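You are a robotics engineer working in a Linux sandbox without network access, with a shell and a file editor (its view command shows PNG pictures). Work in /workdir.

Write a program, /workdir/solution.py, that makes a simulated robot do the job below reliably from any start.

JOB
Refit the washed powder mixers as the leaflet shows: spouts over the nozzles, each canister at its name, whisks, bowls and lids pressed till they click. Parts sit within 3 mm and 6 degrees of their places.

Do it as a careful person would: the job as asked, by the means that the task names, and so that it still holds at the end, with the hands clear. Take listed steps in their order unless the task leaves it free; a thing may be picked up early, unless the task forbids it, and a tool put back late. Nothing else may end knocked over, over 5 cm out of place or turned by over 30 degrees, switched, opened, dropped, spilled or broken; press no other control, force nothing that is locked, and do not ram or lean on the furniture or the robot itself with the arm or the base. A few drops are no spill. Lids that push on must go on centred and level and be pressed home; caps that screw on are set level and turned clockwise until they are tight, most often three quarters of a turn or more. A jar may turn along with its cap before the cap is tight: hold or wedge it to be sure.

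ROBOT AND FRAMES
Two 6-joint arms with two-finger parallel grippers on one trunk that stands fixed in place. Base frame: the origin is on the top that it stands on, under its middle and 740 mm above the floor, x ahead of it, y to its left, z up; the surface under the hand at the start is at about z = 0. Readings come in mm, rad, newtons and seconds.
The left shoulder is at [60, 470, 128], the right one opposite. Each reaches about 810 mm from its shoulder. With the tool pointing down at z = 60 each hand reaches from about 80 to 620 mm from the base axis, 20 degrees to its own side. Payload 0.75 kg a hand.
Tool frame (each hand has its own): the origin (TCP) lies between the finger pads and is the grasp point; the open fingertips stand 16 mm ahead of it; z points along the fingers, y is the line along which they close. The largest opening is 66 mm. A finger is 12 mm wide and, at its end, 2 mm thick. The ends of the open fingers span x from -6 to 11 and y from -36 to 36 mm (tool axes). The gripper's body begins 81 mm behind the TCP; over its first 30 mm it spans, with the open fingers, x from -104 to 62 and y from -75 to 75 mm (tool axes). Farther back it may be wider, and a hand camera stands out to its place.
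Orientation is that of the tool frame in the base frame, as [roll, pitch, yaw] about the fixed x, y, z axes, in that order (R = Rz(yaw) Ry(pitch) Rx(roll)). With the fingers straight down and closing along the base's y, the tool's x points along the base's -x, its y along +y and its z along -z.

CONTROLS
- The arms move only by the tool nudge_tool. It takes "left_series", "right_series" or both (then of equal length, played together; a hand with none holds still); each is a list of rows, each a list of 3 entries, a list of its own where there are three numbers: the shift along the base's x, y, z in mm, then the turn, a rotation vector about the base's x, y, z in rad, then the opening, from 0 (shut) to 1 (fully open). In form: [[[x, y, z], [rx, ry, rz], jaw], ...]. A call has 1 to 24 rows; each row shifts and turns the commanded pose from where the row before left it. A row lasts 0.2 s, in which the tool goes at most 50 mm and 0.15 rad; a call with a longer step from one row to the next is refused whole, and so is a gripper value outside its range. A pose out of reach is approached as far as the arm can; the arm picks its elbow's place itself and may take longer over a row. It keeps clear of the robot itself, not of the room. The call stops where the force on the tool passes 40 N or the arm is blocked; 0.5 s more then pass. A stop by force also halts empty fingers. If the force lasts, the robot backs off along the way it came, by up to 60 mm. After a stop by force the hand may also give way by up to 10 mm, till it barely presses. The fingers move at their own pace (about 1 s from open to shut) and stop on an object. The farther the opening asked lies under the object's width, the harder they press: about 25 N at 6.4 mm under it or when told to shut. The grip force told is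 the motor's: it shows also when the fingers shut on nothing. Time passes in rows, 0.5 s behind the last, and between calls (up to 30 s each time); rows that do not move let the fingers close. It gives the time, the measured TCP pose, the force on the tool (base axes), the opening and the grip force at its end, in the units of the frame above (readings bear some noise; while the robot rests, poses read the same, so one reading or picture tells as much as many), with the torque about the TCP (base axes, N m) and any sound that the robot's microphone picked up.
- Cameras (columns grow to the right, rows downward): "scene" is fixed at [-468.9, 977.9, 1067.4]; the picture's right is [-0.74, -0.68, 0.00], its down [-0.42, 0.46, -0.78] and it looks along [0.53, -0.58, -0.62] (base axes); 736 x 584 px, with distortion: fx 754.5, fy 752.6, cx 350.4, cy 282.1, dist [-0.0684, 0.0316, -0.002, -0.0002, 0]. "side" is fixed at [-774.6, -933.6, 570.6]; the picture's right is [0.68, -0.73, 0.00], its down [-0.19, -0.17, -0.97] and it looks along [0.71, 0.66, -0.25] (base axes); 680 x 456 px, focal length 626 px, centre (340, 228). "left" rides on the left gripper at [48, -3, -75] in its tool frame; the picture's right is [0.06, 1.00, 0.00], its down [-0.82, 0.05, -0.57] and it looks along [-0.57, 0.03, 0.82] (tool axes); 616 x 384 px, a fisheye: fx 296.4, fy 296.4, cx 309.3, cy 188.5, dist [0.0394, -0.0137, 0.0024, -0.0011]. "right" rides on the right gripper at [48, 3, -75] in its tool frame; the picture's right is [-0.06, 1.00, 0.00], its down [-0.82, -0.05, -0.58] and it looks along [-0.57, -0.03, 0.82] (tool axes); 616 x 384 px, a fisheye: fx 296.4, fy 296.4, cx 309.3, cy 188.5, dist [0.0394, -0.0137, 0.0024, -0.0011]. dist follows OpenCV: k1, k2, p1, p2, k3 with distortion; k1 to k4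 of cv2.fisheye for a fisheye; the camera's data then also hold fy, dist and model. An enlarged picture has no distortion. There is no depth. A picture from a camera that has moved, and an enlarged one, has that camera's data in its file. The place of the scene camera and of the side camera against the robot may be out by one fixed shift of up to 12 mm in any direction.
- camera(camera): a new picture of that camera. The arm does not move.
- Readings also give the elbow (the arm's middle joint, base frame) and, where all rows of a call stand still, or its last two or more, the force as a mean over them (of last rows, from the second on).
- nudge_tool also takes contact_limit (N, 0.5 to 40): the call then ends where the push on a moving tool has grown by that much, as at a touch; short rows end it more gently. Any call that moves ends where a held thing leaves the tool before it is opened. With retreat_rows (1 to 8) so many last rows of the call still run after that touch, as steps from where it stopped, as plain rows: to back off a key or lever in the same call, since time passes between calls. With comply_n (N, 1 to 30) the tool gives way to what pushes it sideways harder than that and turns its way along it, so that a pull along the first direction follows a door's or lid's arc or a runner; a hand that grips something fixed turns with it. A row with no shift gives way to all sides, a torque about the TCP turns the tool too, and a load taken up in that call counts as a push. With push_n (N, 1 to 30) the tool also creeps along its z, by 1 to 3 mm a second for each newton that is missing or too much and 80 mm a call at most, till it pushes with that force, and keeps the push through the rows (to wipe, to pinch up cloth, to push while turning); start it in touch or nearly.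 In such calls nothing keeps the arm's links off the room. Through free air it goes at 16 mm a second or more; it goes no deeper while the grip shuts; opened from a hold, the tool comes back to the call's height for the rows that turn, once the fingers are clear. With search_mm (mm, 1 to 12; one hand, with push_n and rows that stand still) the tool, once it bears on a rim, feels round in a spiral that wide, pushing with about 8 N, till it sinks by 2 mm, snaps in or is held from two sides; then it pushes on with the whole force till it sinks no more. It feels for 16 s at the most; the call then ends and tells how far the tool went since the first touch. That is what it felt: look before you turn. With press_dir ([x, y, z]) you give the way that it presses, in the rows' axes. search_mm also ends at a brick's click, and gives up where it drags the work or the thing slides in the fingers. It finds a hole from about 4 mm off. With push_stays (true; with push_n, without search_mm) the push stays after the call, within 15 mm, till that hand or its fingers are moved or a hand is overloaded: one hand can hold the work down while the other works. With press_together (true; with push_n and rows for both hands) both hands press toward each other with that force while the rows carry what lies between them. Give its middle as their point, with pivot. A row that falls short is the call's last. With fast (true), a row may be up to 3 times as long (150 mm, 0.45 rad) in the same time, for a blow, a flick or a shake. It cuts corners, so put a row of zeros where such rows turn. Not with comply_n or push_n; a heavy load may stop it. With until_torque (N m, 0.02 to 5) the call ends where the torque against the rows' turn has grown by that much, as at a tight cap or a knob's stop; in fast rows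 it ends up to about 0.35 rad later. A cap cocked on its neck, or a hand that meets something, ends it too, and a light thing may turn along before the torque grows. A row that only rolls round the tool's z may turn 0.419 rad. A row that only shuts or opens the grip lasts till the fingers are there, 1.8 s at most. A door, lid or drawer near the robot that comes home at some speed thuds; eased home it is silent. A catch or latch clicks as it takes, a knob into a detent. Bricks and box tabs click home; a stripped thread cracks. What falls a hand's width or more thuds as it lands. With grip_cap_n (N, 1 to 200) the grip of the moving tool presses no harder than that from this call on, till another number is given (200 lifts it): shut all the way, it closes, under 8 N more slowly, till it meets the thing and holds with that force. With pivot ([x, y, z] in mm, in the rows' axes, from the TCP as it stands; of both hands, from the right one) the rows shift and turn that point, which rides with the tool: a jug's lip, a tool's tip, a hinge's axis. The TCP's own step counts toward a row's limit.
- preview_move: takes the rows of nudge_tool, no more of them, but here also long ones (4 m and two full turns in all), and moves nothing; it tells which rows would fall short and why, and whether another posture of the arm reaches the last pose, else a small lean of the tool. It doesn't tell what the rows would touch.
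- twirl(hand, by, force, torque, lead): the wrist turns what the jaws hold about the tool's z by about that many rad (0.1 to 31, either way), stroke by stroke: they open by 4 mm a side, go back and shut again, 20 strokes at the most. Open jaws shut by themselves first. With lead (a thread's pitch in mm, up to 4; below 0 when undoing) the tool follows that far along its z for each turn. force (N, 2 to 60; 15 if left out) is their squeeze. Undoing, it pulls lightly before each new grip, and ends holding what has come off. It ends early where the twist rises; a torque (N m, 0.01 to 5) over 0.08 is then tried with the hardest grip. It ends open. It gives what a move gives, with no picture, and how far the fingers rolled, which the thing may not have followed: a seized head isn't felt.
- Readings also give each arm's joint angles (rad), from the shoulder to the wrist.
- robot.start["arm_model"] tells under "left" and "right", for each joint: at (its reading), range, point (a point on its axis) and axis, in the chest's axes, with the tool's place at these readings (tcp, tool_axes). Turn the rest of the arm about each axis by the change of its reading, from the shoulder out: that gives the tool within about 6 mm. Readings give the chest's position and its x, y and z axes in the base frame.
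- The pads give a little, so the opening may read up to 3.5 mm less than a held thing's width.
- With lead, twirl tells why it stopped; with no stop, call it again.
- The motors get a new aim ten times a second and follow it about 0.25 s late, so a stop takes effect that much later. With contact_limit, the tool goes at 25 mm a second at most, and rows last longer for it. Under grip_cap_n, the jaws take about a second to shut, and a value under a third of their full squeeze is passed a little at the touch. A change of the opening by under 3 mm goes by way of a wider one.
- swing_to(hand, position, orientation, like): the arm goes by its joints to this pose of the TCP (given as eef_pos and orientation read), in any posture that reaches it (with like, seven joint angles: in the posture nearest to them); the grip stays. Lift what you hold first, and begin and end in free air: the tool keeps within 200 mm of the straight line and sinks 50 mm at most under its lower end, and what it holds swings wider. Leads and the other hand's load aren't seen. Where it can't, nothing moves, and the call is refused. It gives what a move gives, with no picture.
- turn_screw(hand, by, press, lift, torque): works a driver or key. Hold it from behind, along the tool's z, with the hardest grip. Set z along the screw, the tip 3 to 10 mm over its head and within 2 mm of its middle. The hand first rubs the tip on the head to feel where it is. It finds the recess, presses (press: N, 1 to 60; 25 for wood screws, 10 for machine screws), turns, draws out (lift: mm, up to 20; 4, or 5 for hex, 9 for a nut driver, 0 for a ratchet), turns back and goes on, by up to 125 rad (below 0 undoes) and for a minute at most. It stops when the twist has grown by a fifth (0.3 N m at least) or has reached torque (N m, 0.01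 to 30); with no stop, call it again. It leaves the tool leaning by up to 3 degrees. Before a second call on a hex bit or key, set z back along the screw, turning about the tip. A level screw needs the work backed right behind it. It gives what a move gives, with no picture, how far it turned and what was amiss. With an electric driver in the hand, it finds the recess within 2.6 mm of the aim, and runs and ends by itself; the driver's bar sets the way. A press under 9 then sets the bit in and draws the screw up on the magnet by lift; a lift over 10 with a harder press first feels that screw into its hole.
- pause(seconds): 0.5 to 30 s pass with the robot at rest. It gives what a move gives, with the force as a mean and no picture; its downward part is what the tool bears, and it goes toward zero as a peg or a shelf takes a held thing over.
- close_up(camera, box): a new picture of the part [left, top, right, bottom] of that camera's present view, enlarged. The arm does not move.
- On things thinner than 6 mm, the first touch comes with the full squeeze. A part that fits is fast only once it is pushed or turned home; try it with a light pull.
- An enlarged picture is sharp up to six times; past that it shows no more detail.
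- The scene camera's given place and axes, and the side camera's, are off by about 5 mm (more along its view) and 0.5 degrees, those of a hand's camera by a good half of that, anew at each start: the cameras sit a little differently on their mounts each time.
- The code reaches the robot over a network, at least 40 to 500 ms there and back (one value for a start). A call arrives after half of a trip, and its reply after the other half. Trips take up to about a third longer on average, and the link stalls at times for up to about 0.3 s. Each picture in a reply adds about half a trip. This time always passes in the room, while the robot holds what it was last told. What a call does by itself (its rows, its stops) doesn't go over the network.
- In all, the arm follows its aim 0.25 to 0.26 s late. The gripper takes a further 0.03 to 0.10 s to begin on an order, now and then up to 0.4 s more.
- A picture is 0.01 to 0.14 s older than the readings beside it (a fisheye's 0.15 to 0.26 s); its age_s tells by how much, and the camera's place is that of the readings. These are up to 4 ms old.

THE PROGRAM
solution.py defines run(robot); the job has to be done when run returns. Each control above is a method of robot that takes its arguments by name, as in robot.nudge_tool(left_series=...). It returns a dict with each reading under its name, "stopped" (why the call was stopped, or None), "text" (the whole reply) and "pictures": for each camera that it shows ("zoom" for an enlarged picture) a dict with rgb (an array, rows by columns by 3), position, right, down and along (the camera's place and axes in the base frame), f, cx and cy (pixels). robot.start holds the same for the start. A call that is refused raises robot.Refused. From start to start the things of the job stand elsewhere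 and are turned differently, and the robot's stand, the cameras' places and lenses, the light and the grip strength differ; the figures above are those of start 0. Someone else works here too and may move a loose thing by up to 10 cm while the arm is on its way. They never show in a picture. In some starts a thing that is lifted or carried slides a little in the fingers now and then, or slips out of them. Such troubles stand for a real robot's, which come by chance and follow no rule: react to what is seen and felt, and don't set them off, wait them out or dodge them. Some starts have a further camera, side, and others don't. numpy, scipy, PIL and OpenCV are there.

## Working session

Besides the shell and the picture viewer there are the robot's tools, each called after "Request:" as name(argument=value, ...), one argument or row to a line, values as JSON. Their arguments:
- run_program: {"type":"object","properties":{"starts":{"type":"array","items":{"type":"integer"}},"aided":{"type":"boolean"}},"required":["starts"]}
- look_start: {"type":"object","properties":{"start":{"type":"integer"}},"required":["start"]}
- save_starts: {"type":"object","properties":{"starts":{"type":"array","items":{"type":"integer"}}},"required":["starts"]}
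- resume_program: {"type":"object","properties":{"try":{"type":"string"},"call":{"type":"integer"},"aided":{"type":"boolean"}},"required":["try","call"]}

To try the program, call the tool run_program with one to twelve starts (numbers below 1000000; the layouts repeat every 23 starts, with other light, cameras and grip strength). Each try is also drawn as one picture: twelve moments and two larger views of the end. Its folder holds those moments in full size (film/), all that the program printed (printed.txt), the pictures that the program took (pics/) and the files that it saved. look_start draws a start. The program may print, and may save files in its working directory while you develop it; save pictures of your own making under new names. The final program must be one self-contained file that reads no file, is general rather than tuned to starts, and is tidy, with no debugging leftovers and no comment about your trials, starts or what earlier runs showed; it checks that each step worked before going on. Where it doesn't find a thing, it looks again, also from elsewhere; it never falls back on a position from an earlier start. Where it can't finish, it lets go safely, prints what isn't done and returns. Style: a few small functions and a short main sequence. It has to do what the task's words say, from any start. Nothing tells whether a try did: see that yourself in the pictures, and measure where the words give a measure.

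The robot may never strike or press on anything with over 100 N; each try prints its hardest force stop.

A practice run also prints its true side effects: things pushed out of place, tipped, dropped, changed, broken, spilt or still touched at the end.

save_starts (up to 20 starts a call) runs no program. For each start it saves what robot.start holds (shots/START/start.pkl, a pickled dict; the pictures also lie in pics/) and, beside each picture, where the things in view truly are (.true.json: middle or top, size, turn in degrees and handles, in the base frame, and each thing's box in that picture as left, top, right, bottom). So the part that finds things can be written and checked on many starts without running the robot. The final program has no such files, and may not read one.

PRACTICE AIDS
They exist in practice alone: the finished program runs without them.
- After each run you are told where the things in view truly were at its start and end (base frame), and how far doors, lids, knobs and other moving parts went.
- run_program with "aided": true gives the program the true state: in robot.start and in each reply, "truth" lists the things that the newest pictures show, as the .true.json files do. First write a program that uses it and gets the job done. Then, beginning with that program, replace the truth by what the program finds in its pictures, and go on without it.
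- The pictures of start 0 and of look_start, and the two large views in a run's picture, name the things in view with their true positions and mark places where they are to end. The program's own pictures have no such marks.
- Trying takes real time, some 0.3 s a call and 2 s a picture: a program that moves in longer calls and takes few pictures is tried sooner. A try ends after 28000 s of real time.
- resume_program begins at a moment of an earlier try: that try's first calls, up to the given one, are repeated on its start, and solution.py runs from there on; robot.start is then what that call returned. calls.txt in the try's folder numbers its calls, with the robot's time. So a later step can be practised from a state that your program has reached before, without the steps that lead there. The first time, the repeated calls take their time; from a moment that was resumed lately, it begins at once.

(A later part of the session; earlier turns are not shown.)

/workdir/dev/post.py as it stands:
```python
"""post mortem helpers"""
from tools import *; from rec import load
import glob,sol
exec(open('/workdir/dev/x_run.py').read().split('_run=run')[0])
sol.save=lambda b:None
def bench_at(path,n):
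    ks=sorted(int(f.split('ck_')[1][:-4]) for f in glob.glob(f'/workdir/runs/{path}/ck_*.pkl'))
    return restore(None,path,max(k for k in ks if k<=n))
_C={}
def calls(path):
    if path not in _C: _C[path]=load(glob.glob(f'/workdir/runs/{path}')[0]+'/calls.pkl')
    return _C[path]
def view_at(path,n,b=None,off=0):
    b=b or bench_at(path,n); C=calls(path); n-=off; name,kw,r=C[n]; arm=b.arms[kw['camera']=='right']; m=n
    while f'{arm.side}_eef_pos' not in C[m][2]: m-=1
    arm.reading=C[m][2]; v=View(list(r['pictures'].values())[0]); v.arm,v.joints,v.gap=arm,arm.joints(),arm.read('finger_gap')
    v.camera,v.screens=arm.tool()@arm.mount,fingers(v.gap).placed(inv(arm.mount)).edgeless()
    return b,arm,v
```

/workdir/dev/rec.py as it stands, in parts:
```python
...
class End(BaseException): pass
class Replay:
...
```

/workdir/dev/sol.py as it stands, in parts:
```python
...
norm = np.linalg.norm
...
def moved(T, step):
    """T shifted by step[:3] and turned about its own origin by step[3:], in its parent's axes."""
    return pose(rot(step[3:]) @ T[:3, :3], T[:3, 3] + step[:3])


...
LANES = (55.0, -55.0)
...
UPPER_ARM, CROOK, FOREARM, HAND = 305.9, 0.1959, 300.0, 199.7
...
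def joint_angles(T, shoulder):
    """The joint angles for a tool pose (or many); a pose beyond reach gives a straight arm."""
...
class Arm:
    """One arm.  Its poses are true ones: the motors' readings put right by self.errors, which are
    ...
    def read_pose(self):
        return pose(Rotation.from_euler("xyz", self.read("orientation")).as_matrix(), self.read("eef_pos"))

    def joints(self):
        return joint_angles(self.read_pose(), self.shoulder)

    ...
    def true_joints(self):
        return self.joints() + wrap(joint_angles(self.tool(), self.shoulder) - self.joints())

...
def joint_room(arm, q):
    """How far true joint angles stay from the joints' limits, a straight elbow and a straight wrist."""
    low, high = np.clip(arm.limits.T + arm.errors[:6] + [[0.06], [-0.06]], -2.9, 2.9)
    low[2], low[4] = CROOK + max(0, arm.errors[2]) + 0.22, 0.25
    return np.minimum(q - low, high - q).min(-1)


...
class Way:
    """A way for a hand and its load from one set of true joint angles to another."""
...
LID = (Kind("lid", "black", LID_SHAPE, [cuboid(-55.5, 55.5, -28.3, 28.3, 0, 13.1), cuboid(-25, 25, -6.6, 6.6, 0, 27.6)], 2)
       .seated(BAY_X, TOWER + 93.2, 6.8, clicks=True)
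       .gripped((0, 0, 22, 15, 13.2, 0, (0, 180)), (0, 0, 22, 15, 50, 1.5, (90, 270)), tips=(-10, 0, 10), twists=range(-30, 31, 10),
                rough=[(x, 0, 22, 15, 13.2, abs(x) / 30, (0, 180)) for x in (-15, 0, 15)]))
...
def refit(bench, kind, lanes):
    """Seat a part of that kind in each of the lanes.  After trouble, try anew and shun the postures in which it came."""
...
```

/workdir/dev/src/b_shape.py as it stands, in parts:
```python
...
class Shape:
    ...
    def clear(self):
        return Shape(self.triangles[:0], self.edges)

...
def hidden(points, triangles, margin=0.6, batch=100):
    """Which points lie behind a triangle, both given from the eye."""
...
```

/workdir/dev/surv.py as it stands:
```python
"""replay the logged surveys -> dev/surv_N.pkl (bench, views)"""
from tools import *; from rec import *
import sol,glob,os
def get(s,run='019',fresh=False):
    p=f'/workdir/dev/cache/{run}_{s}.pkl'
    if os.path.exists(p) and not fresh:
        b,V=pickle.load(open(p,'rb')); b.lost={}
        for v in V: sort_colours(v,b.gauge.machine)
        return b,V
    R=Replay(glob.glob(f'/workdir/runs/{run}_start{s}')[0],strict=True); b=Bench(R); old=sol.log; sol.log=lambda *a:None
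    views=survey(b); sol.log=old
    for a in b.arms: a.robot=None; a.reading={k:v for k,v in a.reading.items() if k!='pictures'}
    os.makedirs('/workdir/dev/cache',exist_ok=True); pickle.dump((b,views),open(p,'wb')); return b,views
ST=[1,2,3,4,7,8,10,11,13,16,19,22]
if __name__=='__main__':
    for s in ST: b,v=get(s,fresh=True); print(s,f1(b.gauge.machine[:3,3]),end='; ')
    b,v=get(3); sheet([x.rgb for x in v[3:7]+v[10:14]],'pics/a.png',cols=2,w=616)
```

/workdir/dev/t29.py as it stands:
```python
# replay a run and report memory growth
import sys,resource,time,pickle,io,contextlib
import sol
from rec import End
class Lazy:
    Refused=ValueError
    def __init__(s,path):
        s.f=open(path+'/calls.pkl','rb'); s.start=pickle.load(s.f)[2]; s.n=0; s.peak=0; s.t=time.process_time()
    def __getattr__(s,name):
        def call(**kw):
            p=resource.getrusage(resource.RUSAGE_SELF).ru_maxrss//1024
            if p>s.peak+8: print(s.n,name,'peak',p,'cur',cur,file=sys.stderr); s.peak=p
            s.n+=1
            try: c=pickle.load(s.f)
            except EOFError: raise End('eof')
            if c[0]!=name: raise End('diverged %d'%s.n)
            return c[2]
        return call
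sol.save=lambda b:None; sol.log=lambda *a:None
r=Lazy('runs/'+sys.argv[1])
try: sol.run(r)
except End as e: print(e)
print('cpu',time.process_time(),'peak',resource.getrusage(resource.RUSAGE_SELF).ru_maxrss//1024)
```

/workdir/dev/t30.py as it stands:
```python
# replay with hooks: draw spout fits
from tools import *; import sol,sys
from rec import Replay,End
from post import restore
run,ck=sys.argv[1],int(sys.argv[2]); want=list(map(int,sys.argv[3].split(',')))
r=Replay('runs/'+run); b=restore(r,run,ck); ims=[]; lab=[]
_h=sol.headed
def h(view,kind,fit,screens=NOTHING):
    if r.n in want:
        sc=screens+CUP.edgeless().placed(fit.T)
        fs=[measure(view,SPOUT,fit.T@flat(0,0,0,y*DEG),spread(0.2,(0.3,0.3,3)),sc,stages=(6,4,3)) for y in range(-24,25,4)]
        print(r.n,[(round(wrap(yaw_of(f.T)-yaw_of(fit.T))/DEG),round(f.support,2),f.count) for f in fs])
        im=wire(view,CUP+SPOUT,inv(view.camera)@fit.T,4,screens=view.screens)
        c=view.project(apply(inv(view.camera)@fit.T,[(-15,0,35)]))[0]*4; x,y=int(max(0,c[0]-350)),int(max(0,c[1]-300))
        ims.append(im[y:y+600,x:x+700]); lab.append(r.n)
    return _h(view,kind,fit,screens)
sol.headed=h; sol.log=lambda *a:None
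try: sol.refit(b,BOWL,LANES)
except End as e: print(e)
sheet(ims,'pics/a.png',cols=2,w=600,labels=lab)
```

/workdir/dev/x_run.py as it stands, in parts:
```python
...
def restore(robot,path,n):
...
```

```bash
cd /workdir; export OMP_NUM_THREADS=1 OPENBLAS_NUM_THREADS=1
grep -h -B3 "STOP.*stretched" runs/025_start*/log.txt | grep -v settle | cut -c1-130 | head -40; cat dev/t23.py
```

```text
  gap 12.9 27.2 [-0.4 -1.1 0.5 -0.0 0.5 0.2]
  held 420 sup 0.93 139 [0.1 -0.2 -0.2 0.9 0.9 0.5] 2 gap 12.9
  turn cost 2.7
    STOP 422 row 8 (row 8: the arm is stretched; short by 17.0 mm and 0.105 rad)
--
  gap 13.0 25.7 [-1.9 0.2 0.8 -0.0 0.3 0.1]
  held 473 sup 0.95 141 [-1.6 1.4 -0.2 0.8 1.3 0.4] 2 gap 13.0
  turn cost 1.6
    STOP 475 row 7 (row 7: the arm is stretched; short by 6.0 mm and 0.052 rad)
--
  gap 13.0 25.8 [1.5 0.5 -1.8 -0.1 -0.3 -0.1]
  held 496 sup 0.94 137 [1.0 -0.3 -0.6 -0.1 0.9 -0.1] 2 gap 13.0
  turn cost 1.7
    STOP 498 row 10 (row 10: the arm is stretched; short by 7.0 mm and 0.052 rad)
--
  gap 51.0 25.8 [-0.6 0.7 -1.1 -0.0 0.2 -0.0]
  held 519 sup 0.93 156 [0.3 0.3 -0.6 0.0 0.1 0.1] 2 gap 51.0
  turn cost 0.2
    STOP 521 row 3 (row 3: the arm is stretched; short by 14.0 mm and 0.105 rad)
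--
  gap 13.0 22.6 [0.9 -0.1 0.2 0.0 0.2 0.3]
  held 428 sup 0.93 139 [0.2 0.1 -0.4 -0.0 0.9 -0.0] 2 gap 13.0
  turn cost 1.8
    STOP 430 row 9 (row 9: the arm is stretched; short by 5.0 mm and 0.052 rad)
--
  gap 13.0 22.3 [0.4 -0.6 -0.6 0.1 0.1 0.0]
  held 451 sup 0.93 139 [0.5 -0.1 -0.6 -0.3 1.2 0.0] 2 gap 13.0
  turn cost 1.5
    STOP 453 row 10 (row 10: the arm is stretched; short by 7.0 mm and 0.052 rad)
--
  gap 13.0 22.4 [2.1 -0.6 -0.8 -0.3 0.3 -0.3]
  held 474 sup 0.91 138 [1.0 0.1 -0.9 -0.6 1.3 0.4] 2 gap 13.0
  turn cost 5.0
    STOP 476 row 8 (row 8: the arm is stretched; short by 7.0 mm and 0.052 rad)
from post import *
def dump(run,side,a,b):
    C=calls(run); p0=None
    for n in range(a,b):
        name,kw,r=C[n]
        if name!='nudge_tool' or f'{side}_series' not in kw: continue
        p=np.array(r[f'{side}_eef_pos']); p0=p if p0 is None else p0
        rows=kw[f'{side}_series']
        print(n,len(rows),f1(np.sum([x[0] for x in rows],0)),'jaw %.2f'%rows[-1][2],{k:v for k,v in kw.items() if 'series' not in k and k!='press_dir'},'P',f1(p-p0),'F',f1(r[f'{side}_contact_force']),'gap',r[f'{side}_finger_gap'],r.get('heard') or '')
if __name__=='__main__': dump(sys.argv[1],sys.argv[2],int(sys.argv[3]),int(sys.argv[4]))
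```

```bash
cd /workdir; export OMP_NUM_THREADS=1 OPENBLAS_NUM_THREADS=1; cat > dev/t32.py <<'E'
from post import *
import post
for run,ns in (('025_start60',[422]),('025_start67',[475,498,521]),('025_start68',[430,453,476])):
    post._C.clear(); C=calls(run)
    for n in ns:
        b=bench_at(run,n); name,kw,r=C[n]; side=[k for k in kw if 'series' in k][0].split('_')[0]; arm=b.arms[side=='right']
        m=n-1
        while f'{side}_eef_pos' not in C[m][2]: m-=1
        arm.reading=C[m][2]; T=arm.read_pose(); Q=[]
        for row in kw[side+'_series']: T=moved(T,np.r_[row[0],row[1]]); Q.append(np.r_[joint_angles(T,arm.shoulder),norm(T[:3,3]-HAND*T[:3,2]-arm.shoulder)])
        txt=[v for k,v in r.items() if 'out of reach' in k][0]; k=int(txt.split()[1])
        arm.reading=r
        print(run,n,side,'row',k,'err',arm.errors[:6].round(2)); print('   before',Q[k-2],'\n   at    ',Q[k-1],'\n   next  ',Q[k],'\n   ended ',arm.joints())
print(arm.limits.T)
E
python3 dev/t32.py
```

```text
025_start60 422 right row 8 err [-0.    0.01 -0.01 -0.01  0.04  0.01]
   before [  0.88   0.59   0.44   0.05   1.3   -0.51 601.51] 
   at     [  0.91   0.59   0.39   0.02   1.34  -0.59 602.94] 
   next   [  0.93   0.59   0.35  -0.01   1.37  -0.67 604.18] 
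   ended  [ 0.87  0.73  0.2   0.08  1.42 -0.53]
025_start67 475 right row 7 err [ 0.02  0.02 -0.   -0.04  0.01 -0.02]
   before [  0.94   0.68   0.22  -0.17   1.96  -1.17 605.85] 
   at     [  0.97   0.69   0.2   -0.2    1.95  -1.27 606.98] 
   next   [  0.99   0.68   0.2   -0.23   1.93  -1.36 608.  ] 
   ended  [ 0.95  0.67  0.24 -0.17  1.94 -1.22]
025_start67 498 right row 10 err [ 0.02  0.02 -0.   -0.04  0.01 -0.02]
   before [  1.14   0.73   0.2   -0.53   1.88  -1.88 606.5 ] 
   at     [  1.17   0.74   0.2   -0.57   1.85  -1.96 607.07] 
   next   [  1.17   0.76   0.2   -0.59   1.86  -2.04 607.25] 
   ended  [ 1.15  0.7   0.25 -0.52  1.84 -1.91]
025_start67 521 right row 3 err [ 0.02  0.02 -0.   -0.04  0.01 -0.02]
   before [  0.83   0.69   0.2    0.34   1.95   2.46 607.04] 
   at     [  0.83   0.7    0.2    0.37   1.9    2.56 608.62] 
   next   [  0.83   0.72   0.2    0.38   1.86   2.59 606.68] 
   ended  [0.83 0.65 0.28 0.33 1.91 2.45]
025_start68 430 right row 9 err [ 0.    0.01  0.   -0.    0.01 -0.  ]
   before [  1.07   0.66   0.3   -0.41   1.86  -1.63 605.05] 
   at     [  1.1    0.7    0.23  -0.47   1.88  -1.72 605.8 ] 
   next   [  1.13   0.72   0.2   -0.52   1.87  -1.82 606.45] 
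   ended  [ 1.08  0.68  0.26 -0.41  1.88 -1.68]
025_start68 453 right row 10 err [ 0.    0.01  0.   -0.    0.01 -0.  ]
   before [  1.2    0.78   0.2   -0.63   1.85  -2.13 606.78] 
   at     [  1.2    0.8    0.2   -0.64   1.85  -2.17 607.06] 
   next   [  1.2    0.8    0.2   -0.64   1.85  -2.2  607.2 ] 
   ended  [ 1.19  0.75  0.26 -0.6   1.82 -2.11]
025_start68 476 right row 8 err [ 0.    0.01  0.   -0.    0.01 -0.  ]
   before [  1.15   0.72   0.2   -0.55   1.87  -1.89 606.11] 
   at     [  1.18   0.73   0.2   -0.58   1.85  -1.97 607.5 ] 
   next   [  1.19   0.76   0.2   -0.61   1.85  -2.05 608.47] 
   ended  [ 1.16  0.69  0.27 -0.54  1.83 -1.92]
[[-3.05 -1.82  0.03 -3.05 -1.83 -3.05]
 [ 3.05  1.22  3.11  3.05  2.2   3.05]]
```

```bash
cd /workdir; export OMP_NUM_THREADS=1 OPENBLAS_NUM_THREADS=1; ls runs/025_start68/ck_4*; cat > dev/t33.py <<'E'
from post import *; import sol
from rec import Replay,End
run,ck,want=sys.argv[1],int(sys.argv[2]),int(sys.argv[3])
r=Replay('runs/'+run); b=restore(r,run,ck)
_f=Arm.follow
def f(self,wp,pace):
    if r.n==want-1:
        wp=np.array(wp); print('start',self.joints(),self.true_joints()); print(wp[::3]); print('errors',self.errors); raise End('done')
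    return _f(self,wp,pace)
Arm.follow=f; sol.log=lambda *a:None
_find=Way.find
def fi(self):
    c=_find(self)
    if r.n==want-1: print('corners',c,joint_room(self.arm,c))
    return c
Way.find=fi
try: sol.refit(b,LID,LANES)
except End as e: print(e)
E
python3 dev/t33.py 025_start68 $(ls runs/025_start68/ck_4[0-2]* | sed 's/.*ck_//; s/.pkl//' | tail -1) 430
```

```text
runs/025_start68/ck_402.pkl
runs/025_start68/ck_41.pkl
runs/025_start68/ck_419.pkl
runs/025_start68/ck_430.pkl
runs/025_start68/ck_453.pkl
runs/025_start68/ck_476.pkl
Trying again: the hand was stopped on its way: row 9 (row 9: the arm is stretched; short by 5.0 mm and 0.052 rad)
Trying again: the hand was stopped on its way: row 10 (row 10: the arm is stretched; short by 7.0 mm and 0.052 rad)
Trying again: the hand was stopped on its way: row 8 (row 8: the arm is stretched; short by 7.0 mm and 0.052 rad)
```

```bash
cd /workdir; export OMP_NUM_THREADS=1 OPENBLAS_NUM_THREADS=1; cat dev/t9.py; cat dev/mock.py | head -40; grep -h "turn cost" runs/025_start*/log.txt | awk '{print int($3)}' | sort -n | uniq -c | tr '\n' ';'; grep -h "^TAKE" runs/025_start*/log.txt | awk '{for(i=1;i<=NF;i++) if($i=="cost") print int($(i+1))}' | sort -n | uniq -c | tr '\n' ';'
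```

```text
from mock import *
import time,sol
sol.log=lambda *a: out.append(a[0].split()[-1])
for s in map(int,sys.argv[1].split(',')):
    out=[]; b=mock(s); out=[]; t0=time.time()
    for k in (SEAL,WHISK,NOZZLE,BOWL,TRAP,MATCHA,COCOA,LID):
        P=sorted([t for t in b.things if t.kind is k],key=lambda t:-t.T[1,3]); L={MATCHA:[55],COCOA:[-55]}.get(k,LANES); out.append('|'+k.name[:2])
        for p,y in zip(P,L):
          for i in range(3):
            try: pk=plan_pick(b,p,b.seat(k,y)); ok=pk.direct
            except Trouble as e: out.append('FAIL'); break
            sk=offset(pk.open,pk.held)
            out.append('%s%.0f'%(pk.arm.side[0],pk.cost)+('' if np.any(np.all(np.isclose(k.grasps.open,pk.open),(1,2))) else '(R%.0f s%d)'%(norm(sk[3:])/DEG,pk.steep)))
            if ok: break
            p.in_hand=inv(pk.held); p.width=pk.width; pk.arm.load=p; p.T=stopover(b,pk.arm,b.seat(k,y)); p.in_hand=None; pk.arm.load=None; out.append('>(%.0f,%.0f)'%tuple(p.T[:2,3]))
          p.T=b.seat(k,y)
    print(s,'%.0fs'%(time.time()-t0),' '.join(out))
"""a bench from the truth, for offline planning"""
from surv import *; from truth import from_truth; from layouts import things,AM
LEAF={1:(692,284),2:(627,411),3:(647,275),4:(628,391),7:(638,362),8:(664,342),13:(634,318),16:(690,387),22:(631,370)}
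_b=get(1)[0]
def mock(s):
    b=pickle.loads(pickle.dumps(_b)); m=np.mean(AM[s],0); b.gauge.machine=flat(m[0],m[1]); b.things=[]
    for a in b.arms: a.errors[:]=0; a.shunned=[]
    for t in things(s):
        k,T=from_truth(t)
        if k is STAND: T=T@flat(0,0,0,np.pi/2)
        if k is NOZZLE and t['tilt']>30:
            bb,V=get(s); take_stock(bb,V); T=min((x.T for x in bb.things if x.kind is NOZZLE),key=lambda U:norm(U[:2,3]-T[:2,3]))
        b.things.append(Thing(k,T))
    if not any(t.kind is LEAFLET for t in b.things): b.things.append(Thing(LEAFLET,flat(*LEAF.get(s,(660,380)))))
    b.wall=cuboid(b.things[-1].T[0,3]+100 if b.things[-1].kind is LEAFLET else 750,1500,-1000,1000,0,1000)
    return b
    194 0;      9 1;      2 2;      1 5;    142 0;     28 1;     15 2;      7 3;      2 4;      3 5;      2 6;      2 7;      1 8;      2 9;      1 12;
```

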